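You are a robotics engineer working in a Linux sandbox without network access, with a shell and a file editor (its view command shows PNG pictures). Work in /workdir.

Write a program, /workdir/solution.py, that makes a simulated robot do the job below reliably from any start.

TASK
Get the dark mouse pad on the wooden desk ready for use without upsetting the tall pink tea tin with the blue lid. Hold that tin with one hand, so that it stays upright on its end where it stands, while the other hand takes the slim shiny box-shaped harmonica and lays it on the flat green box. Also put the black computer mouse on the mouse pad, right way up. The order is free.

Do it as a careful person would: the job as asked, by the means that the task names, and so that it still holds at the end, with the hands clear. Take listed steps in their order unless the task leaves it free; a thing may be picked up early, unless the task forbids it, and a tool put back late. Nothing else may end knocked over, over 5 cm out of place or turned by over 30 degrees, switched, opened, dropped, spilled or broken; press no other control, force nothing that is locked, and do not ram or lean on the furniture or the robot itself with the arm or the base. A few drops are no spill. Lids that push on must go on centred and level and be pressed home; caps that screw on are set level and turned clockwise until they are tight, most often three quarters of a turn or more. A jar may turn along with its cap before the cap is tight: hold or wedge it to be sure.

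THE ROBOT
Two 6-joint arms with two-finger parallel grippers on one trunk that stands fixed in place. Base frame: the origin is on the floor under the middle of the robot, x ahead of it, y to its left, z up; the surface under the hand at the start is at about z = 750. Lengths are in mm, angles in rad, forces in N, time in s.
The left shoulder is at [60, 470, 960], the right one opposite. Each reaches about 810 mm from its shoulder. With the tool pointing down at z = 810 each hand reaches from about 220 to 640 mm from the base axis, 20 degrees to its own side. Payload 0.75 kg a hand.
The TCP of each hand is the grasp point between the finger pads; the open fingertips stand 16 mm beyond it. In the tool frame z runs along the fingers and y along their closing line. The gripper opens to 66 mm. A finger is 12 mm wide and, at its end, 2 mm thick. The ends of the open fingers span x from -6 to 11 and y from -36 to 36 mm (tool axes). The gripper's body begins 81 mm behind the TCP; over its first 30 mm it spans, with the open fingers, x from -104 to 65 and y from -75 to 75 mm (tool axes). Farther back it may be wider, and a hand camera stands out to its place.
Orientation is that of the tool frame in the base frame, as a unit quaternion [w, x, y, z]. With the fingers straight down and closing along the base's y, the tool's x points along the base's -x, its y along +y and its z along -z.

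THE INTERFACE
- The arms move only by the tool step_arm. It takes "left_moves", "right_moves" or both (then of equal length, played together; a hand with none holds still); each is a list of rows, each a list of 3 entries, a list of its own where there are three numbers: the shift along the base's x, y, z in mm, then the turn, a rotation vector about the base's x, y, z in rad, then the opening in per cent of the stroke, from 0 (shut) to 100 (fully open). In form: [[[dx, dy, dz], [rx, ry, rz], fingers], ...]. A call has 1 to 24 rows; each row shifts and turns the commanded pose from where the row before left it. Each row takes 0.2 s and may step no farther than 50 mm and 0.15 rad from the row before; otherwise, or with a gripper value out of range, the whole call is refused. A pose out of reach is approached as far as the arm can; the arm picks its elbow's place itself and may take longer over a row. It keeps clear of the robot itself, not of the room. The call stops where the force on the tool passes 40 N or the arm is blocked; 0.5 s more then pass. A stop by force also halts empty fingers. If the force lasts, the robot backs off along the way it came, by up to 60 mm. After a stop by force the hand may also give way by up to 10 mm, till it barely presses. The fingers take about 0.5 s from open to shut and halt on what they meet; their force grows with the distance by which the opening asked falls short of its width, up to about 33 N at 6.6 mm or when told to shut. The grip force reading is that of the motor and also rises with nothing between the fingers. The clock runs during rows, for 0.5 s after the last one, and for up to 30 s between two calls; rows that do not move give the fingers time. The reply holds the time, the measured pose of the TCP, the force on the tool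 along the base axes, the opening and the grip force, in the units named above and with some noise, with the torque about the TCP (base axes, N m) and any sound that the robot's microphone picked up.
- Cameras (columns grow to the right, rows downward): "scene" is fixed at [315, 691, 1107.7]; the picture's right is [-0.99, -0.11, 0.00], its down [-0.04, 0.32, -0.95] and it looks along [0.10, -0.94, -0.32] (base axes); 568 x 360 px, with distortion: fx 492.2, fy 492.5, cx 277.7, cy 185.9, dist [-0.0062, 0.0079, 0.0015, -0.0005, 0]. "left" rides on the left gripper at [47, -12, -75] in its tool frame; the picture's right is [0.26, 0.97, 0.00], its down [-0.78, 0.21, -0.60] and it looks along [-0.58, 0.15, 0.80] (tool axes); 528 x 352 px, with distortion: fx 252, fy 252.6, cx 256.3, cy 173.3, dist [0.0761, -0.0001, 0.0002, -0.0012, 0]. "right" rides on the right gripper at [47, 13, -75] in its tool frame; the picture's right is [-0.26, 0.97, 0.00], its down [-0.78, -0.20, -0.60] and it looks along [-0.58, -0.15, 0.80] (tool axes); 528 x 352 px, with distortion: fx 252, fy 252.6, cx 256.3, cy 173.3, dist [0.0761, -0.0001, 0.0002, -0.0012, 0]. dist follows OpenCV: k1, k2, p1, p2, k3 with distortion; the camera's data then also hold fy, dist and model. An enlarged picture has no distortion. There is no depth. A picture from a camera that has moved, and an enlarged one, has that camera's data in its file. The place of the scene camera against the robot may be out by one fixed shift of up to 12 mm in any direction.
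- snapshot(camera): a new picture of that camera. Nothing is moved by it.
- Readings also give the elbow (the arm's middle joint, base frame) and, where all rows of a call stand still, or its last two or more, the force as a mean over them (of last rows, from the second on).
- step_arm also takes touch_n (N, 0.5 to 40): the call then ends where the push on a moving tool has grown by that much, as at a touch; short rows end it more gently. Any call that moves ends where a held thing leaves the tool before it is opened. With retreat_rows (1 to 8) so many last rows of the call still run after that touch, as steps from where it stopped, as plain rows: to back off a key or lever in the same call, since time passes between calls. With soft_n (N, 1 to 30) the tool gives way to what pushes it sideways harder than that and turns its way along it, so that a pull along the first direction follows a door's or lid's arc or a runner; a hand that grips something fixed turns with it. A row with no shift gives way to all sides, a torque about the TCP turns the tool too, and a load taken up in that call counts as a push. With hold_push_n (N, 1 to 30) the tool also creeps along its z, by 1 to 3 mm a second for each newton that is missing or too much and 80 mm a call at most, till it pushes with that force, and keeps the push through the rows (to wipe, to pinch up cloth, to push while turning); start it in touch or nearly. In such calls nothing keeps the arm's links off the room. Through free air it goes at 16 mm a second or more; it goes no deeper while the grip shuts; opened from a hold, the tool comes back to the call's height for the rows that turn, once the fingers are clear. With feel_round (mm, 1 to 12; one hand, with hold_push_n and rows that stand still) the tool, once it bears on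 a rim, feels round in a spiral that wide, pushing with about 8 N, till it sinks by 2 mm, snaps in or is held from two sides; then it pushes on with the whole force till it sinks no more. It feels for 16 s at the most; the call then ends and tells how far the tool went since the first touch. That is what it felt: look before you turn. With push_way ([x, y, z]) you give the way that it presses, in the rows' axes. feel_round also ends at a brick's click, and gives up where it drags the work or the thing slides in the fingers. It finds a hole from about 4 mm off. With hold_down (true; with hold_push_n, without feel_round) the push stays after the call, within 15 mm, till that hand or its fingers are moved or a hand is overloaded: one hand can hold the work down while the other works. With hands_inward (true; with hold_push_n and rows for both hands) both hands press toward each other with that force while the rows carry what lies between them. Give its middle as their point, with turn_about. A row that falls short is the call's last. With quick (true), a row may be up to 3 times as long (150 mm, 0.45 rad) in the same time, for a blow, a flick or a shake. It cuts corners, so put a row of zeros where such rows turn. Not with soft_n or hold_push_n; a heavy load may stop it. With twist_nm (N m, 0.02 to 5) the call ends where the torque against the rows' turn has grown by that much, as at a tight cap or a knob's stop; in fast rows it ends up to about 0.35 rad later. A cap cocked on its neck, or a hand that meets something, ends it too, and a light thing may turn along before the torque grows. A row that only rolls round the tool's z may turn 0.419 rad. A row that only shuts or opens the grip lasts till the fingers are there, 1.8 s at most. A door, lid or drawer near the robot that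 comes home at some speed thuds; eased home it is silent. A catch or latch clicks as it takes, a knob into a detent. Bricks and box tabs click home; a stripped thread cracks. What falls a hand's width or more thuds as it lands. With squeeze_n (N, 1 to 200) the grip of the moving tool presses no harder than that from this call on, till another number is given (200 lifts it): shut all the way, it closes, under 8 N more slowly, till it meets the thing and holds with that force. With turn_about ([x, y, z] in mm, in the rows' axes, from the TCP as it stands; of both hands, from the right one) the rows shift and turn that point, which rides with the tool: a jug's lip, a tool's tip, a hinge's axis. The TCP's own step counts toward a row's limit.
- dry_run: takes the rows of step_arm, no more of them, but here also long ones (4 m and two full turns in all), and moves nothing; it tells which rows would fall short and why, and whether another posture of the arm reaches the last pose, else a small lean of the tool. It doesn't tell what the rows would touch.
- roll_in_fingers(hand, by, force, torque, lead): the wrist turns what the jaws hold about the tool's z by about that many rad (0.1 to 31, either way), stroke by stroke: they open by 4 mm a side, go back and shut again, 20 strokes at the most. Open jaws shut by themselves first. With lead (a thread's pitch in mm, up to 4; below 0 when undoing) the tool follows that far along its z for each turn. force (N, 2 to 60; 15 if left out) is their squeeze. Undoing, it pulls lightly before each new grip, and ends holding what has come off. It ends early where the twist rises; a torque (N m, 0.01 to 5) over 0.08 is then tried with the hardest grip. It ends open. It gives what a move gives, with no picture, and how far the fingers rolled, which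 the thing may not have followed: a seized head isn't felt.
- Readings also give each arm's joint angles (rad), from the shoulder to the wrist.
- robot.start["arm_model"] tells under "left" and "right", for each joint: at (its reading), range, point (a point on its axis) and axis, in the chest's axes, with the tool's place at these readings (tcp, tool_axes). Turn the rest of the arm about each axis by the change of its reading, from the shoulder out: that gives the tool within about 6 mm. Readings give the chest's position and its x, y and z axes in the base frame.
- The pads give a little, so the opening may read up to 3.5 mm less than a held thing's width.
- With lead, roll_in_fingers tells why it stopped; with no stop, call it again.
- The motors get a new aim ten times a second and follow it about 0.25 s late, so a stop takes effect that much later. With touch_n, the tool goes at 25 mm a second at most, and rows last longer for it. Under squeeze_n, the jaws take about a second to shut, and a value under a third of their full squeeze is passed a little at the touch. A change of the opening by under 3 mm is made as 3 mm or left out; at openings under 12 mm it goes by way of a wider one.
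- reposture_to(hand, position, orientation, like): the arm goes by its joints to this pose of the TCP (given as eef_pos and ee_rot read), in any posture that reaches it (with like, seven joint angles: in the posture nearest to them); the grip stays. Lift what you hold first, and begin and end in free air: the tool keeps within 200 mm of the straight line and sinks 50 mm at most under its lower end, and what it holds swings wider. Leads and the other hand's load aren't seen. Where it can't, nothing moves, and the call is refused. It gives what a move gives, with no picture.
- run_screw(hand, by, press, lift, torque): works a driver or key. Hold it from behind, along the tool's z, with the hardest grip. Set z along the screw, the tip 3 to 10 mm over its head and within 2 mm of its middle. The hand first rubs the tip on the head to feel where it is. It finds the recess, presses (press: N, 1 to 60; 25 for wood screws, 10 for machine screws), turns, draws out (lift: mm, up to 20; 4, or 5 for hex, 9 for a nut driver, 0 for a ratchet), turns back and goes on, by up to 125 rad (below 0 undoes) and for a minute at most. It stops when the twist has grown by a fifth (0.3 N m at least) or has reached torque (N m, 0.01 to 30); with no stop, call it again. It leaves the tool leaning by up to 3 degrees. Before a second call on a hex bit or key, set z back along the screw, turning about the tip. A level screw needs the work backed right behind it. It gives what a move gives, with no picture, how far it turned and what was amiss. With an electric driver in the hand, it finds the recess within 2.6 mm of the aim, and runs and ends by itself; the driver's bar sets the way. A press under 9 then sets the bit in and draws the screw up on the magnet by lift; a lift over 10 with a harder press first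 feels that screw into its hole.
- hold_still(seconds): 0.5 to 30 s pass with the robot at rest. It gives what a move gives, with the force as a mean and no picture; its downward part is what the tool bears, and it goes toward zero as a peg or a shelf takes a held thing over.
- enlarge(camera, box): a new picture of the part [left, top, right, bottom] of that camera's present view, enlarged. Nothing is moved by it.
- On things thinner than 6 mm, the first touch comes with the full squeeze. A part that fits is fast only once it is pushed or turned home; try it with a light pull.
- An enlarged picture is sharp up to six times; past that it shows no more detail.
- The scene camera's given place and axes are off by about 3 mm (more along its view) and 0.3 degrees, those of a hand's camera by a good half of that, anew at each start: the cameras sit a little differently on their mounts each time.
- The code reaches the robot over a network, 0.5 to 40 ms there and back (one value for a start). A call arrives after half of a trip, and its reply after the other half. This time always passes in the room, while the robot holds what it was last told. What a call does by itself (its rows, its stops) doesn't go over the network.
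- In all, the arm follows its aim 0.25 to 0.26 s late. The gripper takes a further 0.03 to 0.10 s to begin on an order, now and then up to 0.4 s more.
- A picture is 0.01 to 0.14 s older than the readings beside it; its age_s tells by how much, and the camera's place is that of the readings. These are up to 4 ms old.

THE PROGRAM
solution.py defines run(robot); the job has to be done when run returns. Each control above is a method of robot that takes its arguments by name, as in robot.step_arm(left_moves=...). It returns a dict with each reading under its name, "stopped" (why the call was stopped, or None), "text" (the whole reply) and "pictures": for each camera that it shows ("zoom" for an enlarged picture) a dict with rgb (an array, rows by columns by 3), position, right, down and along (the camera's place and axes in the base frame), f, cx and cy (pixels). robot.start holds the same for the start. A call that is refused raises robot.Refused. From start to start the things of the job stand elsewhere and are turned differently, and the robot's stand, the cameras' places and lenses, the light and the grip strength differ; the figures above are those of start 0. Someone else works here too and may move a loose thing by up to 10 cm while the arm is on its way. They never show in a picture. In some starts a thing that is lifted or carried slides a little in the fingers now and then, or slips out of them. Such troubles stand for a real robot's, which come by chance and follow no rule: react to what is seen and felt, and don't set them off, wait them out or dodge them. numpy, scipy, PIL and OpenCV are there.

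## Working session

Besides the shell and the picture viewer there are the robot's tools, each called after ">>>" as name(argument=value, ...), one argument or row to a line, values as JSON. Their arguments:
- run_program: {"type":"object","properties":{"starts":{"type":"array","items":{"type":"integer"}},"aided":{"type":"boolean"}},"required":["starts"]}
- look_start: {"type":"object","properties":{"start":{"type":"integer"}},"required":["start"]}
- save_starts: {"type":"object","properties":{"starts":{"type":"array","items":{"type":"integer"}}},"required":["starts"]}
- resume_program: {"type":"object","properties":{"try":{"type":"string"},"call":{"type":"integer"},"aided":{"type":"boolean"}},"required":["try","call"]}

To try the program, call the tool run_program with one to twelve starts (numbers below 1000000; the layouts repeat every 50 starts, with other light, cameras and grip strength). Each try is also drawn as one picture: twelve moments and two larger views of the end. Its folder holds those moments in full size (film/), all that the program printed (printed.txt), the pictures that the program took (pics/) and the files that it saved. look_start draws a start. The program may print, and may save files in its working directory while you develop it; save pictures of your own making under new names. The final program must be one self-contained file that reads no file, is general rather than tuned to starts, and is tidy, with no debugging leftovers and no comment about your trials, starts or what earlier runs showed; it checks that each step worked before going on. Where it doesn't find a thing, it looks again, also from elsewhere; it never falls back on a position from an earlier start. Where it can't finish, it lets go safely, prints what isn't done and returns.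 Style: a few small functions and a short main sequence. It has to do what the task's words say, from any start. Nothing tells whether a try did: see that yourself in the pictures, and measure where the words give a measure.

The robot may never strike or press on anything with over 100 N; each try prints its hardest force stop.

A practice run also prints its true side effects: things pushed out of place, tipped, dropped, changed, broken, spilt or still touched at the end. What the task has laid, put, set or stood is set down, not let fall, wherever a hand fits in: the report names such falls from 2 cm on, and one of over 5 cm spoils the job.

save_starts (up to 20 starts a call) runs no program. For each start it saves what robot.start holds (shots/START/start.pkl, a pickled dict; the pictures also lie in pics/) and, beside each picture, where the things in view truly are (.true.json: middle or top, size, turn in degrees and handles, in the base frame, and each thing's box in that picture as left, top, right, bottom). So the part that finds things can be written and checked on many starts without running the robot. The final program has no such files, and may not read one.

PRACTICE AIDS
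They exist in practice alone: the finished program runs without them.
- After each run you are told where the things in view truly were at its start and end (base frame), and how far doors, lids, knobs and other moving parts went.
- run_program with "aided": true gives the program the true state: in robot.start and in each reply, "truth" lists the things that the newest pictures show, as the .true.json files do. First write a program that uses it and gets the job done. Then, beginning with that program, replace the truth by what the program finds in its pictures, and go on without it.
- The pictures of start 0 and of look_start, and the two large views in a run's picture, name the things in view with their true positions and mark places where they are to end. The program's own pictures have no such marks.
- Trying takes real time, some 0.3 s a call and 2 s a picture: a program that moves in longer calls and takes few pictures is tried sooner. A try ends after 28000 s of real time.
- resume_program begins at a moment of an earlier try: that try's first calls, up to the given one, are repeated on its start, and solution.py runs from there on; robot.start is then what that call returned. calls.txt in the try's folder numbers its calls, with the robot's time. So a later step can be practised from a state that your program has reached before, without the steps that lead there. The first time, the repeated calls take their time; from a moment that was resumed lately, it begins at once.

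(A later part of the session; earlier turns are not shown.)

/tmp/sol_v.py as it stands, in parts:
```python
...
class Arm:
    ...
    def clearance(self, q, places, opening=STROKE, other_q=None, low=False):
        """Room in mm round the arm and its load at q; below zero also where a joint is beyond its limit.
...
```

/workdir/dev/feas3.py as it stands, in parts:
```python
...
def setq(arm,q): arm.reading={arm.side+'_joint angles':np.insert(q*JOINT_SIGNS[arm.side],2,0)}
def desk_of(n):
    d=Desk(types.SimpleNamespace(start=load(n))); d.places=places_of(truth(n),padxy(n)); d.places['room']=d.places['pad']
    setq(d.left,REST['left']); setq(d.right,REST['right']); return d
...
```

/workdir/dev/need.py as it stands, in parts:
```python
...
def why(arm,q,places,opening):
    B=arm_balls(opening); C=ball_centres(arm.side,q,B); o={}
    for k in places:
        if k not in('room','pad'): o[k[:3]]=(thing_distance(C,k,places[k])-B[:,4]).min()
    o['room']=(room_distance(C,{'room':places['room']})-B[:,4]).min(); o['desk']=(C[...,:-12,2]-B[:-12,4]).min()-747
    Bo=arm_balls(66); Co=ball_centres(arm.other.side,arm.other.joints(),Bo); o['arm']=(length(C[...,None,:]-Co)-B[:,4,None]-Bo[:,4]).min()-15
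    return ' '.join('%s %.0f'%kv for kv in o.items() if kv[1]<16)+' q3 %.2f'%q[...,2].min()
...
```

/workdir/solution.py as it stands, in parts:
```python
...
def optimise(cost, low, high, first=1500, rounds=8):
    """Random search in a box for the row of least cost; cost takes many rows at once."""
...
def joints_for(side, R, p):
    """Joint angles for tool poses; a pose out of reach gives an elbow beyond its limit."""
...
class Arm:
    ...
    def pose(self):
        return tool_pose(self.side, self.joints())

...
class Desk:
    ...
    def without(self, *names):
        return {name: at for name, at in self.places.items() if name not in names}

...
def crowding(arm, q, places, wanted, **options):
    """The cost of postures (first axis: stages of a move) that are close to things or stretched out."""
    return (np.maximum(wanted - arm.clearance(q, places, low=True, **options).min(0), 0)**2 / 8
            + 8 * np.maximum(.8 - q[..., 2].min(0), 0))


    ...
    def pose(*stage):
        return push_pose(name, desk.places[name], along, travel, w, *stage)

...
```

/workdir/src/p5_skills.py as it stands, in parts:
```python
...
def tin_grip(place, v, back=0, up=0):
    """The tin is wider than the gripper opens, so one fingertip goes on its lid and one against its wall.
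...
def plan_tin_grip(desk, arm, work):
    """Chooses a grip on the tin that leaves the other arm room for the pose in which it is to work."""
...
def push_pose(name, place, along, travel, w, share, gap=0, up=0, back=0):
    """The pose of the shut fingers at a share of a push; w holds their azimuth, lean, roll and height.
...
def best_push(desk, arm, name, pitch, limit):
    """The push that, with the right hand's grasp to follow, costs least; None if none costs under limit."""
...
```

```bash
cd /workdir; cat src/p3_vision.py src/p4_survey.py
```

```text
# ---------------------------------------------------------------- finding things in pictures

def slab(name, corner, heights):
    """Corner points of a block with rounded upright edges."""
    angles = np.linspace(0, np.pi / 2, 5)
    quarter = np.array(SIZE[name][:2]) / 2 - corner + corner * np.c_[np.cos(angles), np.sin(angles)]
    return np.array([(sx * x, sy * y, z) for x, y in quarter for sx in (1, -1) for sy in (1, -1) for z in heights])


def mouse_shell():
    """Points on the mouse, front toward +x, from (x, half width, height) of its cross sections."""
    sections = [(-58.5, 4, 7), (-56, 12, 14), (-50, 20, 23), (-42, 25.3, 30), (-32, 28.5, 35), (-20, 29.8, 38),
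                (-8, 29.5, 38), (8, 28.5, 37), (26, 27, 33), (44, 25.3, 26), (53, 24, 21), (58.5, 18, 15)]
    profile = [(1, .02), (1, .14), (.97, .45), (.85, .7), (.63, .9), (0, 1)]
    return np.array([(x, side * y * half, z * top) for x, half, top in sections for y, z in profile for side in (1, -1)])


# Of the harmonica only the top cover shows: its sides mirror what it lies on.
SHAPE = {'pad': slab('pad', 9, [2]), 'box': slab('box', 1, [0, 11]), 'tin': slab('tin', 15, [1, 115]),
         'harmonica': slab('harmonica', 1, [20]) * (.96, .9, 1), 'mouse': mouse_shell()}
RIM_HEIGHT = {'pad': 2, 'box': 9, 'tin': 112, 'harmonica': 20, 'mouse': 14}
# Weights on the logarithms of red, green and blue that make a thing stand out from the desk and the pad.
TINT = {'pad': (-1.3, 0, .2), 'box': (-2, 2, 0), 'tin': (-1, -1.5, 2.8), 'harmonica': (-1.7, -1.8, 3.7),
        'mouse': (-3.3, 0, 2.7)}
TINT_ON_WOOD = {**TINT, 'mouse': (-1.5, 0, .7)}
FINGER = np.array([(x, y, z) for z, xs, ys in ((18, (-3, 12), (-1, 4)), (-58, (-30, 30), (5, 30)))
                   for x in xs for y in ys], float)


def sample(image, pixels):
    flat = pixels.reshape(len(pixels), -1, 2).astype(np.float32)
    return cv2.remap(image, flat, None, cv2.INTER_LINEAR).reshape(pixels.shape[:-1] + image.shape[2:])


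class View:
    """A new picture from a hand's camera."""

    def __init__(self, arm):
        picture = arm.robot.snapshot(camera=arm.side)['pictures'][arm.side]
        self.arm, self.q = arm, arm.read_joints()
        self.focal, self.centre = np.array([picture['f'], picture.get('fy', picture['f'])]), [picture['cx'], picture['cy']]
        self.distortion = picture.get('dist', np.zeros(5))
        self.colour = np.log(cv2.GaussianBlur(picture['rgb'].astype(np.float32), (0, 0), .8) + 6)
        self.open = np.zeros(self.colour.shape[:2], np.float32)
        self.open[2:-2, 2:-2] = 1
        R, p = arm.pose()
        for side in (1, -1):
            finger = (FINGER + (0, arm.read('grip_width') / 2, 0)) * (1, side, 1)
            cv2.fillConvexPoly(self.open, cv2.convexHull(self.project(p + finger @ R.T).astype(np.int32)), 0)

    def camera(self, error=None):
        error = self.arm.error if error is None else error
        R, p = tool_pose(self.arm.side, self.q + error[:6])
        return R @ turn(error[6:9]) @ self.arm.mount[0], p + R @ (self.arm.mount[1] + error[9:])

    def project(self, points, error=None):
        R, eye = self.camera(error)
        ahead = (points - eye) @ R
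        flat = ahead[..., :2] / np.maximum(ahead[..., 2:], 1)
        square = np.minimum((flat**2).sum(-1, keepdims=True), 2)
        return flat * (1 + self.distortion[0] * square + self.distortion[1] * square**2) * self.focal + self.centre

    def shows(self, points, blockers):
        """Which points are in the picture and hidden neither by the fingers nor by the blockers."""
        seen = sample(self.open, self.project(points)) > .99
        if blockers:
            rays = points + np.geomspace(.01, .9, 14)[:, None, None] * (self.camera()[1] - points)
            seen &= room_distance(rays, blockers).min(0) > 2
        return seen

    def tinted(self, name, height):
        return self.colour @ np.float32((TINT_ON_WOOD if height < PAD_TOP else TINT)[name])


def rim(flat, points, spacing):
    """Evenly spaced points round the hull of flat, with the hull's outward normals there."""
    hull = cv2.convexHull(flat.astype(np.float32), returnPoints=False).ravel()
    hull = np.r_[hull, hull[0]]
    sides = np.diff(flat[hull], axis=0)
    run = np.r_[0, np.cumsum(length(sides))]
    at = np.linspace(0, run[-1], int(np.clip(run[-1] / spacing, 24, 160)), endpoint=False)
    along = sides[np.searchsorted(run, at, 'right') - 1]
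    return (np.array([np.interp(at, run, column) for column in points[hull].T]).T,
            along[:, ::-1] * (1, -1) / length(along)[:, None])


class Outline:
    """The visible outline of a thing in a view, and the contrast across it when moved out by OFFSETS pixels."""
    OFFSETS = np.arange(-50, 50.1, .5)

    def __init__(self, view, name, place, places):
        R, eye = view.camera()
        ahead = (placed(SHAPE[name], place) - eye) @ R
        points, normals = rim(view.focal * ahead[:, :2] / np.maximum(ahead[:, 2:], 1), SHAPE[name], 5)
        blockers = {other: at for other, at in places.items() if other != name}
        seen = view.shows(placed(points, place), blockers) & (ahead[:, 2].min() > 20)
        self.view, self.name, self.place = view, name, place.copy()
        self.points, self.normals, self.share = points[seen], normals[seen], seen.mean()
        self.pixels = view.project(placed(self.points, place))
        if seen.any():
            lines = self.pixels[:, None] + self.OFFSETS[:, None] * self.normals[:, None]
            tint, clear = sample(view.tinted(name, place[2]), lines), sample(view.open, lines) > .99
            step = (np.roll(tint, 3, 1) - np.roll(tint, -3, 1)) * np.roll(clear, 3, 1) * np.roll(clear, -3, 1)
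            self.contrast = np.tanh(step / .5)

    def shift(self, place, error=None):
        """How many pixels outward the outline of a thing at place lies."""
        return ((self.view.project(placed(self.points, place), error) - self.pixels) * self.normals).sum(-1)

    def edges(self, around, window):
        """The likeliest edge near the given offsets, and its strength."""
        weighted = self.contrast * np.exp(-.5 * ((self.OFFSETS - around[:, None]) / window)**2)
        return self.OFFSETS[weighted.argmax(1)], np.maximum(weighted.max(1), 0)


def outlines(name, place, views, places):
    return [line for line in (Outline(view, name, place, places) for view in views) if line.share > .12]


def best_move(lines, steps, span):
    """The sum of steps, up to span times each, that gives the outlines most contrast; and that contrast.

    A step is a change of place (four numbers) and of the arm's errors (twelve).
    """
    slopes = np.vstack([np.array([line.shift(line.place + step[:4], line.view.arm.error + step[4:])
                                  for step in steps]).T for line in lines])
    contrast = cv2.GaussianBlur(np.vstack([line.contrast for line in lines]), (31, 1), .5 + span / 5)

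    def cost(moves):
        columns = (moves @ slopes.T - Outline.OFFSETS[0]) * 2
        return -sample(contrast, np.dstack(np.broadcast_arrays(columns, np.arange(len(slopes))))).mean(1)

    move, least = optimise(cost, [-span] * len(steps), [span] * len(steps), *{3: (800, 4), 5: (4000, 8)}[len(steps)])
    return move @ steps, -least


def fit(name, place, views, places, reach):
    """Moves place by up to about reach mm to where the outline has most contrast; gives it and that contrast."""
    steps = np.eye(16)[[0, 1, 3]] * [[1], [1], [1.6 / SIZE[name][0]]]
    for span in (reach, reach / 3, 2):
        lines = outlines(name, place, views, places)
        if not lines:
            return place, 0
        move, quality = best_move(lines, steps, span)
        place = place + move[:4]
    return place, quality


def candidates(name, height, views, places, middle, half):
    """The likeliest places of a thing in a patch of desk, from the views laid flat at the height of its rim."""
    cell = 6 if name == 'pad' else 3
    border = int(length(np.array(SIZE[name][:2])) / 2 / cell) + 2
    axes = [m + cell * np.arange(-int(h / cell) - border, int(h / cell) + border + 1) for m, h in zip(middle, half)]
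    grid = np.stack(np.meshgrid(*axes, [height + RIM_HEIGHT[name]], indexing='ij'), -1)[:, :, 0]
    total, count = 0, .5
    for view in views:
        pixels = view.project(grid)
        seen = cv2.erode(np.uint8(sample(view.open, pixels) > .99), np.ones((5, 5)))
        slope = np.array(np.gradient(cv2.GaussianBlur(sample(view.tinted(name, height), pixels), (0, 0), .7)))
        total, count = total + seen * slope / np.hypot(np.hypot(*slope), .15), count + seen
    slope = np.array([cv2.GaussianBlur(part / count, (0, 0), 1) for part in total])
    points, normals = rim(SHAPE[name][:, :2], SHAPE[name], 2 * cell)
    yaws = np.radians({'pad': np.arange(-9, 10, 3), 'box': np.arange(0, 90, 5), 'tin': np.arange(0, 90, 8),
                       'harmonica': np.arange(0, 180, 6), 'mouse': np.arange(0, 360, 8)}[name])
    rows, columns = np.array(grid.shape[:2]) - 2 * border
    score = np.zeros((len(yaws), rows, columns))
    for layer, R in zip(score, rot(2, yaws)):
        for (i, j), normal in zip(np.rint((points @ R.T)[:, :2] / cell).astype(int) + border, normals @ R[:2, :2].T):
            layer -= np.tensordot(normal, slope[:, i:i + rows, j:j + columns], 1)
    found = []
    for _ in range(4):
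        k, i, j = np.unravel_index(score.argmax(), score.shape)
        found.append(np.array([axes[0][i + border], axes[1][j + border], height, yaws[k]]))
        score[:, max(i - 6, 0):i + 7, max(j - 6, 0):j + 7] = -np.inf
    return found


def landmarks(views, places):
    return [line for name in ('pad', 'tin') if name in places for line in outlines(name, places[name], views, places)]


def align(views, places, span, loose=False):
    """A rough search for the turn of the hand, and if loose the shift of the pad, that fits the landmarks to the views."""
    arm, lines = views[0].arm, landmarks(views, places)
    steps = np.r_[np.c_[np.zeros((3, 4)), arm.usual.T[3:6] / 14], np.eye(16)[:2 * loose]]
    move = best_move(lines, steps, span)[0] if lines else np.zeros(16)
    return move[:4], arm.error + move[4:]


def calibrate(arms, views, places):
    """Fits the arms' errors and the places of pad and tin to their edges in all views, of which the last is new."""
    rough = align(views[-1:], places, 40)[1]
    for window in (5, 3, 1.5):
        lines = landmarks(views, places)
        edges = [line.edges(line.shift(line.place, rough if window == 5 and line.view is views[-1] else None), window)
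                 for line in lines]

        def unpack(v):
            return ({arm: arm.usual @ part for arm, part in zip(arms, np.split(v[:24], 2))},
                    {name: places[name] + (x, y, 0, yaw / 100)
                     for name, (x, y, yaw) in zip(('pad', 'tin'), np.split(v[24:], 2)) if name in places})

        def misfit(v):
            errors, moved = unpack(v)
            gaps = [(line.shift(moved[line.name], errors[line.view.arm]) - offset) * strength
                    for line, (offset, strength) in zip(lines, edges)]
            gaps = np.concatenate([[], *gaps])
            return np.r_[gaps / (1 + (gaps / window * 2)**2)**.25 / 1.5, v[:24], v[24:] / 100, moved['pad'][3] / .02]

        first = np.concatenate([np.linalg.solve(arm.usual, arm.error) for arm in arms] + [np.zeros(6)])
        errors, moved = unpack(least_squares(misfit, first, max_nfev=12).x)
        arms[0].error, arms[1].error = errors.values()
        places.update(moved, room=moved['pad'])


# ---------------------------------------------------------------- looking

def aimed(azimuth, lean, roll):
    """Tool axes that lean from straight down toward an azimuth and are rolled about the vertical."""
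    return rot(2, azimuth) @ rot(1, -lean) @ rot(2, roll - azimuth) @ DOWN


def viewpoint(arm, target, distance, wrist_roll, places):
    """Joint angles from which the camera sees target over the fingers, as steeply as may be."""
    sight = arm.mount[0] @ [0, -.33, .94]
    blockers = {name: at for name, at in places.items() if name == 'room' or length(at[:2] - target[:2]) > 40}

    def joints(v):
        R = aimed(v[:, 0], v[:, 1], v[:, 2])
        eye = target - (R @ sight) * v[:, 3:]
        return joints_for(arm.side, R, eye - R @ arm.mount[1]), eye

    def cost(v):
        q, eye = joints(v)
        hidden = np.minimum(room_distance(np.linspace(eye, target, 10)[:-1], blockers).min(0) - 25, 0)
        return (np.minimum(arm.clearance(q, places) - 35, 0)**2 / 10 + hidden**2 / 100 + 10 * np.maximum(.85 - q[:, 2], 0)
                + 12 * (1 - (eye[:, 2] - target[2]) / v[:, 3]) + ((v[:, 3] - distance) / 60)**2
                + 2 * (q[:, 5] - wrist_roll)**2)

    best, _ = optimise(cost, [-4, 0, -4, .7 * distance], [4, 1, 4, 1.3 * distance])
    return joints(best[None])[0][0]


LOOKOUT = np.array([255., -75, 1110])  # over the robot's own trunk
REST = {'left': np.array([.2, -.7, 2.1, 0, 1.6, 0]), 'right': np.array([1., -.6, 2.1, 0, 1.6, 0])}
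# Views of the pad, by point looked at (pad's frame), distance and roll of the wrist.
SURVEY = {'right': [((0, -40), 400, 1.4), ((-60, -230), 330, .6), ((20, -40), 330, -.6), ((0, -20), 400, -1.7),
                    ((0, -200), 280, -2.6)],
          'left': [((0, 0), 400, 0), ((0, 20), 360, 1.5), ((0, 0), 330, -1.5)]}
PLAINLY_SEEN = {'pad': .4, 'box': .6, 'tin': .5, 'harmonica': .5, 'mouse': .38}


class Desk:
    """What the robot knows of the desk: where the things are, and the views that show them there."""

    def __init__(self, robot):
        self.left, self.right = Arm(robot, 'left'), Arm(robot, 'right')
        self.left.other, self.right.other = self.right, self.left
        self.places, self.views = {}, []

    def without(self, *names):
        return {name: at for name, at in self.places.items() if name not in names}

    def height_under(self, name, xy):
        """The height of the surface that a thing at xy rests on."""
        for below, top in (('box', BOX_TOP), ('pad', PAD_TOP)):
            if name not in (below, 'pad') and below in self.places:
                if thing_distance(np.r_[xy, top - 1], below, self.places[below]) < 0:
                    return top
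        return DESK

    def rest(self, arm):
        arm.travel(REST[arm.side], self.places)

    def suppose_pad(self, place):
        """Calibrates the right arm on a supposed pad; gives how well the views bear it out, the places and the errors."""
        places, self.right.error = {'pad': place}, np.zeros(12)
        for span in (45, 15):
            shift, self.right.error = align(self.views, places, span, loose=True)
            places['pad'] = places['pad'] + shift
        calibrate([self.left, self.right], self.views, places)
        share = np.mean([Outline(view, 'pad', places['pad'], places).share for view in self.views])
        quality = fit('pad', places['pad'], self.views, places, 2)[1]
        note('pad', places['pad'], quality, share, length(self.right.error[:6]) / .05)
        return quality * min(share / .5, 1), places, self.right.error

    def find_pad(self):
        for way in (.6, .8, .4):
            self.views, self.right.error = [], np.zeros(12)
            for lean, roll in ((.3, 0), (.15, -.45), (.15, .5)):
                self.right.follow([joints_for('right', aimed(way, lean, way + roll), LOOKOUT)])
                self.views.append(View(self.right))
            found = map(self.suppose_pad, candidates('pad', DESK, self.views, {}, (530, 110), (130, 190)))
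            quality, places, error = max(found, key=lambda entry: entry[0])
            if quality > .62:
                self.places, self.right.error = places, error
                return
        raise Trouble('the mouse pad is not to be seen')

    def look_at(self, arm, target, distance, wrist_roll):
        arm.travel(viewpoint(arm, target, distance, wrist_roll, self.places), self.places)
        return View(arm)

    def plausible(self, name, place, views):
        """A thing is in no other, shows enough of its outline, and is not the stripe that is printed on the box."""
        rest = self.without(name)
        inside = name != 'pad' and room_distance(placed(core(name)[:, :3], place), rest).min() < 0
        stripe = place[2] >= BOX_TOP and abs(np.sin(2 * (place[3] - rest['box'][3]))) < .3
        return not (inside or stripe) and sum(line.share for line in outlines(name, place, views, rest)) > .6

    def search(self, name, views):
        """Searches the pad and the desk beside it; tells whether the thing was plainly seen."""
        found, rest = [(None, 0)], self.without(name)
        for at in candidates(name, PAD_TOP, views, rest, self.places['room'][:2] + (-45, -85), (190, 250)):
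            at[2] = self.height_under(name, at[:2])
            for heading in (0, np.pi) if name == 'mouse' else (0,):
                place, quality = fit(name, at + (0, 0, 0, heading), views, rest, 10)
                if self.plausible(name, place, views):
                    found.append((place, quality))
        place, quality = max(found, key=lambda entry: entry[1])
        note(f'search {name}', place, quality, [round(float(f[1]), 2) for f in found])
        if quality > PLAINLY_SEEN[name]:
            self.places[name] = place
        return quality > PLAINLY_SEEN[name]

    def survey(self):
        """Finds the pad, calibrates both arms on it and finds the things."""
        self.find_pad()
        for arm in (self.right, self.left):
            self.search('tin', self.views)
            self.rest(arm.other)
            for spot, distance, wrist_roll in SURVEY[arm.side]:
                self.views.append(self.look_at(arm, placed(np.r_[spot, 0.], self.places['pad']), distance, wrist_roll))
                calibrate([self.left, self.right], self.views, self.places)
        for name in ('tin', 'box', 'mouse', 'harmonica'):
            if not self.search(name, self.views):
                self.find_again(name, self.right)

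    def find_again(self, name, arm):
        """Looks for a thing afresh, first where it was last, then over the whole desk."""
        spots = [placed(np.r_[spot, 0.], self.places['room']) for spot in ((0, -20), (-50, -230))] * 2
        if name in self.places:
            spots = [self.places[name][:3]] * 2 + spots
        views = []
        for count, spot in enumerate(spots):
            views.append(self.look_at(arm, spot, 320, (-.8, .8, -2, 2)[count % 4]))
            if count % 2 and self.search(name, views):
                return
        raise Trouble(f'the {name} is not to be seen')

    def still_there(self, name, view):
        """Whether a close view shows the thing about where it was; if so, its place is refined across the line of sight."""
        before = self.places[name]
        place, quality = fit(name, before, [view], self.places, 14)
        move, sight = place - before, before[:3] - view.camera()[1]
        move[:2] -= sight[:2] * (move[:3] @ sight) / (sight @ sight)
        note(f'close {name}', place - before, move[:2], quality, Outline(view, name, before, self.places).share)
        if quality < PLAINLY_SEEN[name] or length(move[:2]) > 12:
            return False
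        self.places[name] = before + move
        return True

    def locate(self, name, arm):
        """Looks at a thing that has been moved, or searches for it if it is not where it should be."""
        self.places[name][2] = self.height_under(name, self.places[name][:2])
        view = self.look_at(arm, self.places[name][:3], max(280, 1.4 * SIZE[name][0]), arm.joints()[5])
        if not self.still_there(name, view):
            self.find_again(name, arm)
```

```bash
cd /workdir; cat dev/feas3.py; cat dev/need.py; cat dev/fake.py; cat dev/build.py; cat src/x0_log.py; cat dev/nn.sh; cat dev/ed.py
```

```text
import sys,numpy as np,types,time,cv2; sys.path.insert(0,'/workdir')
import solution as S
from solution import *
from lib import load,truth,padxy,STARTS
from feas2 import places_of
S.note=lambda *a:None
def setq(arm,q): arm.reading={arm.side+'_joint angles':np.insert(q*JOINT_SIGNS[arm.side],2,0)}
def desk_of(n):
    d=Desk(types.SimpleNamespace(start=load(n))); d.places=places_of(truth(n),padxy(n)); d.places['room']=d.places['pad']
    setq(d.left,REST['left']); setq(d.right,REST['right']); return d
def one(n):
    d=desk_of(n); out={}
    c=plan_grasp(d,'harmonica',d.places['harmonica'])[1]
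    if c>12:
        b=best_push(d,d.left,'harmonica',0,hardship(c)); print(n,'awkward',c,b)
        if b:
            S.note=print; v=plan_tin_grip(d,d.right,push_pose('harmonica',d.places['harmonica'],*b,1)); setq(d.right,joints_for('right',*tin_grip(d.places['tin'],v)))
            b=best_push(d,d.left,'harmonica',0,hardship(c)); S.note=lambda *a:None
            if b: d.places['harmonica']=pushed('harmonica',d.places['harmonica'],*b[:2])
            setq(d.right,REST['right'])
    v=plan_grasp(d,'harmonica',d.places['harmonica'])[0]
    v=plan_tin_grip(d,d.left,grasp_pose('harmonica',d.places['harmonica'],v,20)); setq(d.left,joints_for('left',*tin_grip(d.places['tin'],v)))
    for name in ('harmonica','mouse'):
        out[name]=[dict(d.places),[]]
        for _ in range(4):
            pitch=least_pitch(d,name); v,c=plan_grasp(d,name,d.places[name],pitch); out[name][1].append(c)
            if c<7: break
            best=best_push(d,d.right,name,pitch,hardship(c))
            if not best: break
            tot=plan_push(d,d.right,name,*best[:2],99)[1]
            out[name][1].append((tot,best)); d.places[name]=pushed(name,d.places[name],*best[:2])
        if name=='harmonica': setq(d.left,REST['left']); d.places['harmonica']=d.places['box']+(0,0,11,.785)
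    return n,out
def top(P,name,w,label):
    im=np.full((300,330,3),255,np.uint8); px=lambda X:np.int32(np.c_[(300-X[:,1])/2,(800-X[:,0])/2])
    for lo,hi in BLOCKS: cv2.polylines(im,[px(placed(np.array([[lo[0],lo[1],0],[lo[0],hi[1],0],[hi[0],hi[1],0],[hi[0],lo[1],0]]),P['room']))],True,(160,160,160))
    for k,at in P.items():
        if k!='room': cv2.polylines(im,[cv2.convexHull(px(placed(SHAPE[k],at)))],True,(0,0,0))
    cv2.circle(im,tuple(px(placed(np.array([[40.,0,0]]),P[name]))[0]),2,(0,0,0),-1)
    at=P[name]
    for tot,b in w:
        for s in (0,1):
            R,p=push_pose(name,at,*b,s); cv2.polylines(im,[px(np.array([p+R@FINGERTIP,p-100*R[:,2]]))],False,(0,0,255))
        at=pushed(name,at,*b[:2]); cv2.polylines(im,[cv2.convexHull(px(placed(SHAPE[name],at)))],True,(255,0,0))
    cv2.putText(im,label,(2,295),0,.45,(0,120,0)); return im
if __name__=='__main__':
    import multiprocessing as mp; from mont import mont; ims=[]
    with mp.Pool(2) as pool:
        for n,out in pool.imap(one,list(map(int,sys.argv[1:])) or STARTS):
            for name,(P,L) in out.items():
                if L[0]>7:
                    print(n,name[:3],*['%.0f'%x if np.isscalar(x) else '(%.0f: %d %.0f lean %.2f h %.0f)'%(x[0],*x[1][:2],x[1][2][1],x[1][2][3]) for x in L])
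                    if len(L)!=3 or L[-1]>12: ims.append(top(P,name,L[1::2],'%d %s'%(n,name)))
    if ims: mont(ims[:10],'m1.png',cols=5,w=330,h=300)
"""least roll needed for a grasp, per layout"""
from feas3 import *
def why(arm,q,places,opening):
    B=arm_balls(opening); C=ball_centres(arm.side,q,B); o={}
    for k in places:
        if k not in('room','pad'): o[k[:3]]=(thing_distance(C,k,places[k])-B[:,4]).min()
    o['room']=(room_distance(C,{'room':places['room']})-B[:,4]).min(); o['desk']=(C[...,:-12,2]-B[:-12,4]).min()-747
    Bo=arm_balls(66); Co=ball_centres(arm.other.side,arm.other.joints(),Bo); o['arm']=(length(C[...,None,:]-Co)-B[:,4,None]-Bo[:,4]).min()-15
    return ' '.join('%s %.0f'%kv for kv in o.items() if kv[1]<16)+' q3 %.2f'%q[...,2].min()
def one(n):
    d=desk_of(n); out=[]
    for name in ('harmonica','mouse'):
        low,high,usual=[list(x) for x in GRASPS[name]]; res=[]
        for roll in (.15,.3,.45,.6):
            low[2],high[2]=-roll,roll; usual[2]=.6
            if name=='mouse': low[4],high[4],low[3],high[3]=-24,-16,-.15,.15
            keep=GRASPS[name]; GRASPS[name]=(low,high,usual); v,c=plan_grasp(d,name,d.places[name]); GRASPS[name]=keep; res.append(c)
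            if c<6: break
        if len(res)>1:
            q=np.stack([joints_for('right',*grasp_pose(name,d.places[name],v,*a)) for a in ((0,0),(30,0),(25,50))])
            at=d.places[name]; out.append('%2d %s r %.0f rel yaw %.0f'%(n,name[:3],length(at[:2]-SHOULDER['right'][:2]),np.degrees(at[3]-np.arctan2(at[1]+470,at[0]-60))%360)+' costs '+' '.join('%.0f'%c for c in res)+' v '+str(v)+' '+why(d.right,q,d.without(name),OPENING[name]))
        d.places['harmonica']=d.places['box']+(0,0,11,.785)
    return out
if __name__=='__main__':
    import multiprocessing as mp
    with mp.Pool(2) as pool:
        for o in pool.imap(one,list(map(int,sys.argv[1:])) or STARTS):
            for l in o: print(l,flush=True)
"""Kinematic stand-in for the robot with flat-coloured pictures, to try the flow offline."""
import sys,os,numpy as np,time,cv2,traceback; sys.path.insert(0,'/workdir')
import solution as S
from lib import load,truth,padxy,STARTS,proj
from feas2 import places_of
COL={'pad':(85,55,45),'box':(50,120,60),'tin':(120,130,190),'harmonica':(200,200,200),'mouse':(35,30,32)}
class Fake:
    class Refused(Exception): pass
    def __init__(s,n,P=None):
        s.start=load(n); s.r=dict(s.start); s.r['stopped']=None; s.P=P or places_of(truth(n),padxy(n)); s.P['room']=s.P['pad']; s.cmd={}; s.minc={}; s.rows=0; s.held=None
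        s.mount={h:S.Arm(s,h).mount for h in S.SHOULDER}
    def q(s,h): return np.delete(s.r[h+'_joint angles'],2)*S.JOINT_SIGNS[h]
    def step_arm(s,left_moves=None,right_moves=None,**k):
        s.r=dict(s.r)
        for h,m in(('left',left_moves),('right',right_moves)):
            if not m: continue
            Q=[s.q(h)]; s.cmd.setdefault(h,S.tool_pose(h,Q[0]))
            for d,w,g in m:
                assert np.linalg.norm(d)<=50 and np.linalg.norm(w)<=.15,(d,w)
                R,p=s.cmd[h]=S.turn(w)@s.cmd[h][0],s.cmd[h][1]+d; q=S.joints_for(h,R,p); q[1]=np.clip(Q[-1][1],q[1]-.022,q[1]+.022); s.rows+=1
                for _ in range(60):
                    R,p=S.tool_pose(h,q); tips=p+(S.FINGERTIP+[[0,g*.33,0],[0,-g*.33,0]])@R.T
                    if tips[:,2].min()>750 and not (h=='left' and S.thing_distance(tips[tips[:,2].argmax()],'tin',s.P['tin'])<0): break
                    q[1]-=.001
                d=p-S.tool_pose(h,Q[-1])[1]; Q.append(q); tip=p+R@S.FINGERTIP
                if h=='right' and g==0 and not s.held and hasattr(s,'push') or (h=='right' and g==0 and not s.held and s.r[h+'_grip_width']<5):
                    for n in('mouse','harmonica'):
                        for _ in range(30):
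                            if S.thing_distance(tip*[1,1,0]+[0,0,s.P[n][2]+8],n,s.P[n])<4 and tip[2]<775:
                                at=s.P[n]; u=np.array(d[:2])/(np.linalg.norm(d[:2])+1e-9); r=tip[:2]-at[:2]; a=r[0]*u[1]-r[1]*u[0]; c=.3*S.SIZE[n][0]
                                s.P[n]=at+np.r_[u*c*c,0,a]/(a*a+c*c)
            Q=np.array(Q); assert np.abs(np.diff(Q,axis=0)).max()<.5,np.abs(np.diff(Q,axis=0)).max()
            w=max(g*.66,54*(h=='left')); s.r[h+'_finger_force']=5
            if h=='right':
                if g>0: s.held=None
                elif not s.held and s.r[h+'_grip_width']>30:
                    for n in('mouse','harmonica'):
                        if S.thing_distance(tip,n,s.P[n])<3: s.held=(n,R.T@S.rot(2,s.P[n][3]),R.T@(s.P[n][:3]-p))
                if s.held:
                    n,a,b=s.held; M=R@a; s.P[n]=np.r_[p+R@b,np.arctan2(M[1,0],M[0,0])]; w=S.SIZE[n][1]-1
            B=S.arm_balls(w); C=S.ball_centres(h,Q[1:],B); o='left' if h=='right' else 'right'; Bo=S.arm_balls(66); Co=S.ball_centres(o,s.q(o),Bo)
            for key,v in((h[0]+'room',S.room_distance(C,{k:v for k,v in s.P.items() if k=='room' or (k=='tin' and h=='right')})-B[:,4]),('arms',S.length(C[:,:,None]-Co)-B[:,4,None]-Bo[:,4])):
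                if s.rows>8: s.minc[key]=min(s.minc.get(key,999),int(v.min()))
            s.r[h+'_joint angles']=np.insert(Q[-1]*S.JOINT_SIGNS[h],2,0); s.r[h+'_grip_width']=w
        return s.r
    def hold_still(s,seconds): return s.r
    def snapshot(s,camera):
        R,p=S.tool_pose(camera,s.q(camera)); C=R@s.mount[camera][0]; pic=dict(s.start['pictures'][camera]); pic.update(position=p+R@s.mount[camera][1],right=C[:,0],down=C[:,1],along=C[:,2],dist=np.zeros(5))
        im=np.zeros((352,528,3),np.uint8)+np.uint8([170,110,65])
        for n in['pad','box']+sorted(['tin','mouse','harmonica'],key=lambda n:-S.length(s.P[n][:3]-pic['position'])):
            X=S.placed(S.SHAPE[n],s.P[n]); a=X[:,None]+np.linspace(0,1,9)[:,None,None,None]*(X-X[:,None]) if n=='pad' else X
            uv,z=proj(pic,a.reshape(-1,3)); uv=uv[z>15]
            if len(uv)>2: cv2.fillConvexPoly(im,cv2.convexHull(np.rint(uv*8).astype(np.int32)),COL[n],cv2.LINE_AA,3)
        pic['rgb']=im; return {'pictures':{camera:pic}}
def one(n,P=None):
    d=f'/tmp/fake{n}'; os.makedirs(d,exist_ok=True); os.chdir(d); open('notes.txt','w'); S.LOG.clear(); S.LOG.update(views=[],notes=[])
    f=Fake(n%50,P); t=time.time(); msg=''; said=[]; S.print=lambda *a:said.append(str(a[-1]))
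    try: S.run(f); msg=' '.join(said)
    except Exception as e: msg=repr(e) if isinstance(e,S.Trouble) else traceback.format_exc()[-500:]
    costs=' '.join('%s %.1f'%(a[0][:2],a[-1]) for k,a in S.LOG['notes'] if a[0] in('grasp','carry','tin grip','shove'))
    return '%2d %3.0fs rows %d views %d %s | %s | har %.0f mouse %s %s'%(n,time.time()-t,f.rows,len(S.LOG['views']),list(f.minc.values()),costs,S.length(f.P['harmonica'][:2]-f.P['box'][:2]),(f.P['mouse']-f.P['pad'])[:2].round(),msg)
if __name__=='__main__':
    import multiprocessing as mp
    with mp.Pool(2) as pool:
        for o in pool.imap(one,list(map(int,sys.argv[1:])) or STARTS): print(o,flush=True)
import sys,glob
parts=sys.argv[2:]
open(sys.argv[1],'w').write(''.join(open(glob.glob(f'/workdir/src/{p}*.py')[0]).read() for p in parts))


# ---- development log
import pickle, time
np.set_printoptions(precision=2, suppress=True, linewidth=200)
LOG = {'views': [], 'notes': []}
def note(*a):
    LOG['notes'].append((len(LOG['views']), a)); open('notes.txt', 'a').write(' '.join(['[%d]' % len(LOG['views'])] + [('%.2f' % x if isinstance(x, (float, np.floating)) else str(x)) for x in a]) + '\n')
_init = View.__init__
def _logged(self, arm):
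    robot = arm.robot; got = {}
    class Tap:
        def snapshot(s, camera):
            got['r'] = robot.snapshot(camera=camera); return got['r']
    arm.robot = Tap(); _init(self, arm); arm.robot = robot
    LOG['views'].append((arm.side, arm.read_joints(), arm.other.read_joints(), float(arm.read('grip_width')), got['r']['pictures'][arm.side]))
    LOG.setdefault('state', []).append(({k: v.copy() for k, v in LOG['desk'].places.items()}, arm.error.copy(), got['r'].get('truth'), arm.reading['t']))
View.__init__ = _logged
_step = Arm.step
def _logstep(self, rows, **o):
    before = tool_pose(self.side, self.read_joints()); ok = _step(self, rows, **o); r = self.reading
    T = {t['name']: (t.get('centre', t.get('top')), t.get('yaw'), t.get('tilt')) for t in r.get('truth') or [] if t['name'] in ('tea tin', 'harmonica', 'wireless mouse', 'green string box', 'mouse pad')}
    T.update({t['name']: t['now'] for t in r.get('truth') or [] if abs(t.get('now', 0)) > .05})
    LOG.setdefault('steps', []).append(dict(side=self.side, t=r['t'], n=len(rows), shift=np.sum([a for a, b in rows], 0), spin=np.sum([b for a, b in rows], 0), before=before, after=tool_pose(self.side, self.read_joints()), pose=self.pose(), opening=self.opening, o=o, truth=T, views=len(LOG['views']),
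        r={k: v for k, v in r.items() if k not in ('text', 'truth', 'pictures')}))
    if not ok: note('STOP', self.side, self.reading['t'], self.reading['stopped'][:100], self.read('wrist_force'), self.joints())
    return ok
Arm.step = _logstep
_dinit = Desk.__init__
def _d(self, robot):
    _dinit(self, robot); LOG['desk'] = self
Desk.__init__ = _d
_run = run
def run(robot):
    try: _run(robot)
    except Trouble as e: print('TROUBLE', e); LOG['trouble'] = e
    finally:
        d = LOG['desk']
        pickle.dump((robot.start, None, None, LOG['views']), open('log.pkl', 'wb'))
        pickle.dump(LOG.get('steps'), open('steps.pkl', 'wb'))
        pickle.dump((LOG.get('state'), d.places, d.left.error, d.right.error), open('state.pkl', 'wb'))
#!/bin/bash
# notes of a run without the survey's
for d in /workdir/runs/$1_start${2:-*}; do echo "== $(basename $d)"; grep -vE '^\[(3|8|11)\] search' $d/notes.txt | sed -E 's/([0-9])\. /\1 /g; s/  */ /g; s/\[ /[/g; s/ \]/]/g; s/array//g; s/np.float[0-9]*//g' | sed -E "s/stopped in row ([0-9]+) \\((right|left) hand\\): (the force on the tool passed its limit)?/row \\1 /; s/ \\(the readings are from//; s/; the commanded.*//" | cut -c1-110; done
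def edit(p,*pairs):
    s=open('/workdir/'+p).read()
    for a,b in pairs:
        assert s.count(a)==1,(p,a,s.count(a)); s=s.replace(a,b)
    open('/workdir/'+p,'w').write(s)
```

```bash
cd /workdir; export OMP_NUM_THREADS=1 OPENBLAS_NUM_THREADS=1; python dev/build.py solution.py p1 p2 p3 p4 p5 x0; cd dev; cat > t29.py <<'E'
from feas3 import *
from need import why
np.set_printoptions(precision=2,suppress=True,linewidth=200)
for n in (29,27):
    d=desk_of(n); print({k:v for k,v in d.places.items()})
    arm=d.right
    for wall in range(4):
      for flip in (-1,1):
        def cost(v):
            q=np.stack([joints_for(arm.side,*pose(d.places['tin'],v)) for pose in (tin_grip,before_tin)])
            return crowding(arm,q,d.without('tin'),25)+((v[:,1]-.62)/.15)**2+(v[:,2]/.4)**2
        v,c=optimise(cost,[wall,.5,-.8,min(flip,flip*.1)],[wall+.99,.85,.8,max(flip,flip*.1)],1500)
        qs=[joints_for(arm.side,*pose(d.places['tin'],v)) for pose in (tin_grip,before_tin)]
        print(n,v,'%.0f'%c,'|',qs[0],why(arm,qs[0][None],d.without('tin'),66),'|',qs[1],why(arm,qs[1][None],d.without('tin'),66))
E
python t29.py; python lay.py 29 27
```

```text
{'pad': array([505.  ,  91.  , 750.  ,   0.01]), 'tin': array([404.  ,  51.  , 753.  ,   1.73]), 'harmonica': array([547.  ,  60.  , 753.  ,   2.16]), 'box': array([ 359.  , -161.  ,  750.  ,    1.99]), 'mouse': array([ 534.  , -177.  ,  750.  ,    0.02]), 'room': array([505.  ,  91.  , 750.  ,   0.01])}
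29 [ 0.22  0.61 -0.08 -0.19] 0 | [0.83 0.73 1.24 0.59 0.79 0.36]  q3 1.24 | [0.81 0.44 1.52 0.59 0.81 0.35]  q3 1.52
29 [ 0.16  0.54 -0.27  0.86] 1 | [ 0.92  0.64  1.4   0.34  0.56 -2.55]  q3 1.40 | [ 0.81  0.5   1.36  0.35  0.75 -2.61]  q3 1.36
29 [ 1.11  0.5  -0.8  -0.37] 464 | [ 0.7   1.15  0.54  0.92  1.41 -0.95] room -23 q3 0.54 | [ 0.6   1.03  0.66  0.92  1.49 -1.02] room -35 q3 0.66
29 [ 1.39  0.5  -0.8   0.35] 8603 | [0.7  1.1  0.66 0.93 1.38 2.14] room -22 q3 0.66 | [ 0.65  1.2  -0.14  0.96  1.83  2.67] room -33 q3 -0.14
29 [ 2.96  0.5   0.8  -0.48] 12509 | [ 1.28  1.33  0.2  -0.91  1.59 -2.27]  q3 0.20 | [ 1.32  1.21 -0.32 -1.04  1.99 -2.79]  q3 -0.32
29 [2.23 0.5  0.8  0.71] 4092 | [ 1.27  1.32  0.13 -0.91  1.63  0.81]  q3 0.13 | [ 1.38  1.27  0.15 -0.93  1.73  0.85]  q3 0.15
29 [ 3.86  0.62 -0.   -0.17] 0 | [ 1.17  0.78  1.13 -0.64  0.97  2.89]  q3 1.13 | [ 1.28  0.77  0.92 -0.6   1.21  2.85]  q3 0.92
29 [3.91 0.62 0.   0.17] 0 | [ 1.18  0.82  1.07 -0.63  1.   -0.26]  q3 1.07 | [ 1.22  0.52  1.37 -0.64  1.02 -0.23]  q3 1.37
{'pad': array([505.  ,  91.  , 750.  ,   0.01]), 'tin': array([424.  ,  47.  , 753.  ,  -0.47]), 'harmonica': array([560.  ,  56.  , 753.  ,  -0.07]), 'box': array([ 338.  , -143.  ,  750.  ,   -1.45]), 'mouse': array([ 517.  , -125.  ,  750.  ,    0.23]), 'room': array([505.  ,  91.  , 750.  ,   0.01])}
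27 [ 0.08  0.63  0.41 -0.17] 1 | [ 1.18  0.81  1.13 -0.79  0.93 -2.79]  q3 1.13 | [ 1.27  0.85  0.8  -0.7   1.21 -2.94]  q3 0.80
27 [0.08 0.62 0.27 1.  ] 0 | [ 1.18  0.96  0.8  -0.67  1.19  0.19]  q3 0.80 | [ 1.26  0.69  1.12 -0.69  1.21  0.29]  q3 1.12
27 [ 1.7   0.62  0.   -0.59] 0 | [0.91 0.65 1.39 0.23 0.5  1.21]  q3 1.39 | [0.98 0.39 1.59 0.14 0.55 1.35]  q3 1.59
27 [ 1.86  0.62 -0.    0.3 ] 0 | [ 0.93  0.64  1.4   0.21  0.49 -1.9 ]  q3 1.40 | [ 0.82  0.43  1.52  0.28  0.6  -2.03]  q3 1.52
27 [ 2.93  0.5  -0.36 -1.  ] 224 | [ 0.75  1.05  0.59  0.59  1.33 -0.35] room -7 q3 0.59 | [ 0.66  0.79  0.92  0.61  1.33 -0.46] room -17 q3 0.92
27 [ 2.81  0.5  -0.63  0.73] 217 | [0.74 0.79 1.2  0.87 0.84 2.45] room 1 q3 1.20 | [0.66 0.79 0.9  0.74 1.1  2.64] room -16 q3 0.90
27 [ 3.09  0.5   0.8  -0.77] 53775 | [ 1.2   1.34 -0.89 -1.71  2.38  3.07]  q3 -0.89 | [ 1.19  1.23 -1.45 -2.23  2.1   2.27]  q3 -1.45
27 [3.87 0.5  0.8  0.5 ] 43100 | [ 1.19  1.33 -0.92 -1.74  2.37 -0.13]  q3 -0.92 | [ 1.26  1.29 -1.22 -2.13  2.26 -0.58]  q3 -1.22
0 [555.  41.] har [ 43. -14.] 110 tin [-71.  38.]
1 [505.  91.] har [-57. -90.] 143 tin [-23.  33.] | 3 [505.  91.] har [ 45. -70.] 7 tin [72. 78.] | 4 [505. 141.] har [-58. -88.] 173 tin [70. 90.]
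5 [505.  91.] har [-74. -80.] 101 tin [-15.  78.] | 6 [555.  91.] har [-100.  -87.] 88 tin [67. 12.]
7 [505.  91.] har [39.  1.] 178 tin [15. 97.] | 10 [505.  91.] har [-34. -64.] 52 tin [-17.  49.]
11 [505.  91.] har [ 39. -11.] 10 tin [-16.  78.] | 12 [555.  91.] har [-14. -45.] 166 tin [-58.  50.]
13 [555.  91.] har [-103.  -88.] 109 tin [61. 88.] | 14 [505.  91.] har [-116.  -24.] 91 tin [34. 19.]
15 [555. 141.] har [-96.   0.] 23 tin [17. 69.] | 16 [505.  41.] har [   0. -116.] 5 tin [-75.  43.]
17 [505.  91.] har [  8. -45.] 125 tin [-95.  68.] | 18 [505. 191.] har [ -4. -65.] 67 tin [-54.  58.]
19 [505.  91.] har [-57. -77.] 141 tin [-57.  59.] | 20 [555.  91.] har [ 14. -63.] 130 tin [ 6. 84.]
21 [505.  91.] har [  24. -113.] 137 tin [-48.  55.] | 22 [555.  91.] har [-74. -83.] 111 tin [33. 89.]
23 [505.  91.] har [-34. -88.] 104 tin [60. 68.] | 26 [505.  91.] har [  45. -109.] 137 tin [36. 85.]
27 [505.  91.] har [ 55. -35.] 176 tin [-81. -44.] | 28 [505.  91.] har [-72.  55.] 59 tin [57. 56.]
29 [505.  91.] har [ 42. -31.] 124 tin [-101.  -40.] | 30 [505.  91.] har [-97. -80.] 75 tin [-15. 100.]
31 [555.  41.] har [-65. -97.] 105 tin [-42.   8.] | 32 [505.  91.] har [-97.  55.] 171 tin [68. 13.]
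33 [555. 141.] har [-47. -93.] 11 tin [73. 30.] | 34 [505. 141.] har [-59. -25.] 24 tin [64. 76.]
35 [505.  91.] har [-121.  -50.] 88 tin [-9. 88.] | 36 [505. 141.] har [-61. -77.] 154 tin [-65.  52.]
37 [555.  91.] har [ -74. -130.] 140 tin [-4. 44.] | 38 [555.  91.] har [  -4. -126.] 2 tin [-87.  91.]
39 [505.  91.] har [-108.  -96.] 67 tin [16.  1.] | 
```

```bash
cd /workdir/dev; export OMP_NUM_THREADS=1 OPENBLAS_NUM_THREADS=1; cat > t29.py <<'E'
from feas3 import *
from need import why
np.set_printoptions(precision=2,suppress=True,linewidth=200)
for n in (29,27):
    d=desk_of(n)
    arm=d.right
    for wall in range(4):
      for flip in (-1,1):
        def cost(v):
            q=np.stack([joints_for(arm.side,*pose(d.places['tin'],v)) for pose in (tin_grip,before_tin)])
            return crowding(arm,q,d.without('tin'),25)+((v[:,1]-.62)/.15)**2+(v[:,2]/.4)**2
        v,c=optimise(cost,[wall,.5,-.8,min(flip,flip*.1)],[wall+.99,.85,.8,max(flip,flip*.1)],1500)
        if c<10:
            setq(arm,joints_for('right',*tin_grip(d.places['tin'],v)))
            S.note=print
            t=time.time(); b=best_push(d,d.left,'harmonica',0,30); print(n,v,time.time()-t)
            if b:
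                q=np.stack([joints_for('left',*push_pose('harmonica',d.places['harmonica'],*b,s)) for s in (0,1)]); print('  ',q,why(d.left,q,d.without('harmonica'),0))
E
python t29.py
```

```text
shove (38, 54, array([-1.32,  0.56,  1.27,  9.56])) 4.201751633259086
29 [ 0.22  0.61 -0.08 -0.19] 23.283426523208618
   [[-0.51  0.9   1.23 -0.62  0.72 -1.36]
 [-0.62  0.86  1.3  -0.62  0.63 -1.45]] tin 10 room 9 q3 1.23
shove (38, 54, array([-1.32,  0.54,  1.23, 11.08])) 4.260571677582817
29 [ 0.31  0.54 -0.27  0.62] 24.429590940475464
   [[-0.52  0.89  1.22 -0.59  0.73 -1.36]
 [-0.62  0.86  1.29 -0.57  0.65 -1.45]] tin 10 room 10 q3 1.22
shove (38, 54, array([-1.33,  0.55,  1.2 ,  9.84])) 4.202233597566211
29 [ 3.34  0.62  0.   -0.51] 24.4681658744812
   [[-0.51  0.9   1.22 -0.61  0.73 -1.31]
 [-0.62  0.86  1.29 -0.61  0.64 -1.39]] tin 10 room 9 arm 16 q3 1.22
shove (38, 54, array([-1.32,  0.55,  1.26, 10.6 ])) 4.1649394055411255
29 [3.16 0.62 0.   0.19] 25.238325119018555
   [[-0.51  0.89  1.23 -0.62  0.72 -1.37]
 [-0.62  0.86  1.3  -0.61  0.64 -1.45]] tin 10 room 10 q3 1.23
shove (0, -22, array([-0.73,  0.7 , -0.25, 11.54])) 10.835022398109075
27 [ 0.13  0.62  0.41 -0.98] 23.118728160858154
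   [[-0.64  0.86  1.34 -0.24  0.25 -0.19]
 [-0.68  0.9   1.26 -0.12  0.28 -0.33]] tin 3 room 5 q3 1.26
shove (0, -22, array([-0.8 ,  0.65,  1.31, 12.07])) 10.81313959893918
27 [0.97 0.62 0.27 0.31] 23.12728190422058
   [[-0.62  0.87  1.32 -0.34  0.33 -1.65]
 [-0.66  0.91  1.24 -0.25  0.36 -1.77]] tin 8 room 4 arm 6 q3 1.24
shove (0, -22, array([-0.7 ,  0.66,  1.3 , 11.24])) 9.981068818053107
27 [ 1.07  0.62  0.   -0.72] 24.553365468978882
   [[-0.65  0.87  1.33 -0.11  0.29 -1.86]
 [-0.68  0.9   1.25 -0.03  0.33 -1.96]] tin 5 room 5 q3 1.25
shove (0, -22, array([-0.74,  0.65,  1.3 , 11.76])) 11.441530653872132
27 [1.67 0.62 0.   0.42] 23.97290539741516
   [[-0.64  0.87  1.32 -0.21  0.31 -1.76]
 [-0.67  0.9   1.24 -0.13  0.34 -1.87]] tin 7 room 5 q3 1.24
```

```bash
cd /workdir/dev; export OMP_NUM_THREADS=1 OPENBLAS_NUM_THREADS=1; cat > t29.py <<'E'
from feas3 import *
from need import why
np.set_printoptions(precision=2,suppress=True,linewidth=200)
d=desk_of(29); arm=d.right
b=(38,54,np.array([-1.32,  0.56,  1.27,  9.56]))
work=push_pose('harmonica',d.places['harmonica'],*b,1); working=joints_for('left',*work); print(working)
for v in ([ 0.22,0.61,-0.08,-0.19],[0.31,0.54,-0.27,0.62],[3.34,.62,0,-.5],[3.16,.62,0,.2]):
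    v=np.array([v]); q=np.stack([joints_for(arm.side,*pose(d.places['tin'],v)) for pose in (tin_grip,before_tin)])
    print(arm.clearance(q,d.without('tin'),low=True),arm.clearance(q[:1],d.without('tin'),low=True,other_q=working))
S.note=print
plan_tin_grip(d,arm,work)
E
python t29.py
```

```text
[-0.62  0.86  1.3  -0.62  0.63 -1.44]
[[29.63]
 [24.5 ]] [[27.25]]
[[61.4 ]
 [25.16]] [[28.37]]
[[104.23]
 [114.19]] [[17.13]]
[[ 87.72]
 [128.25]] [[17.13]]
tin grip [ 0.14  0.61 -0.24 -0.69] 6.366181723959579
```

```bash
cd /workdir/dev; export OMP_NUM_THREADS=1 OPENBLAS_NUM_THREADS=1; time python feas3.py 29 27 29 29
```

```text
29 mou 9 (2: -42 38 lean 0.64 h 15) 1
27 har 9
29 mou 9 (2: -42 22 lean 0.60 h 16) 1
29 mou 9 (2: -42 38 lean 0.61 h 17) 1
real	2m35.988s
user	4m36.425s
sys	0m27.068s
```

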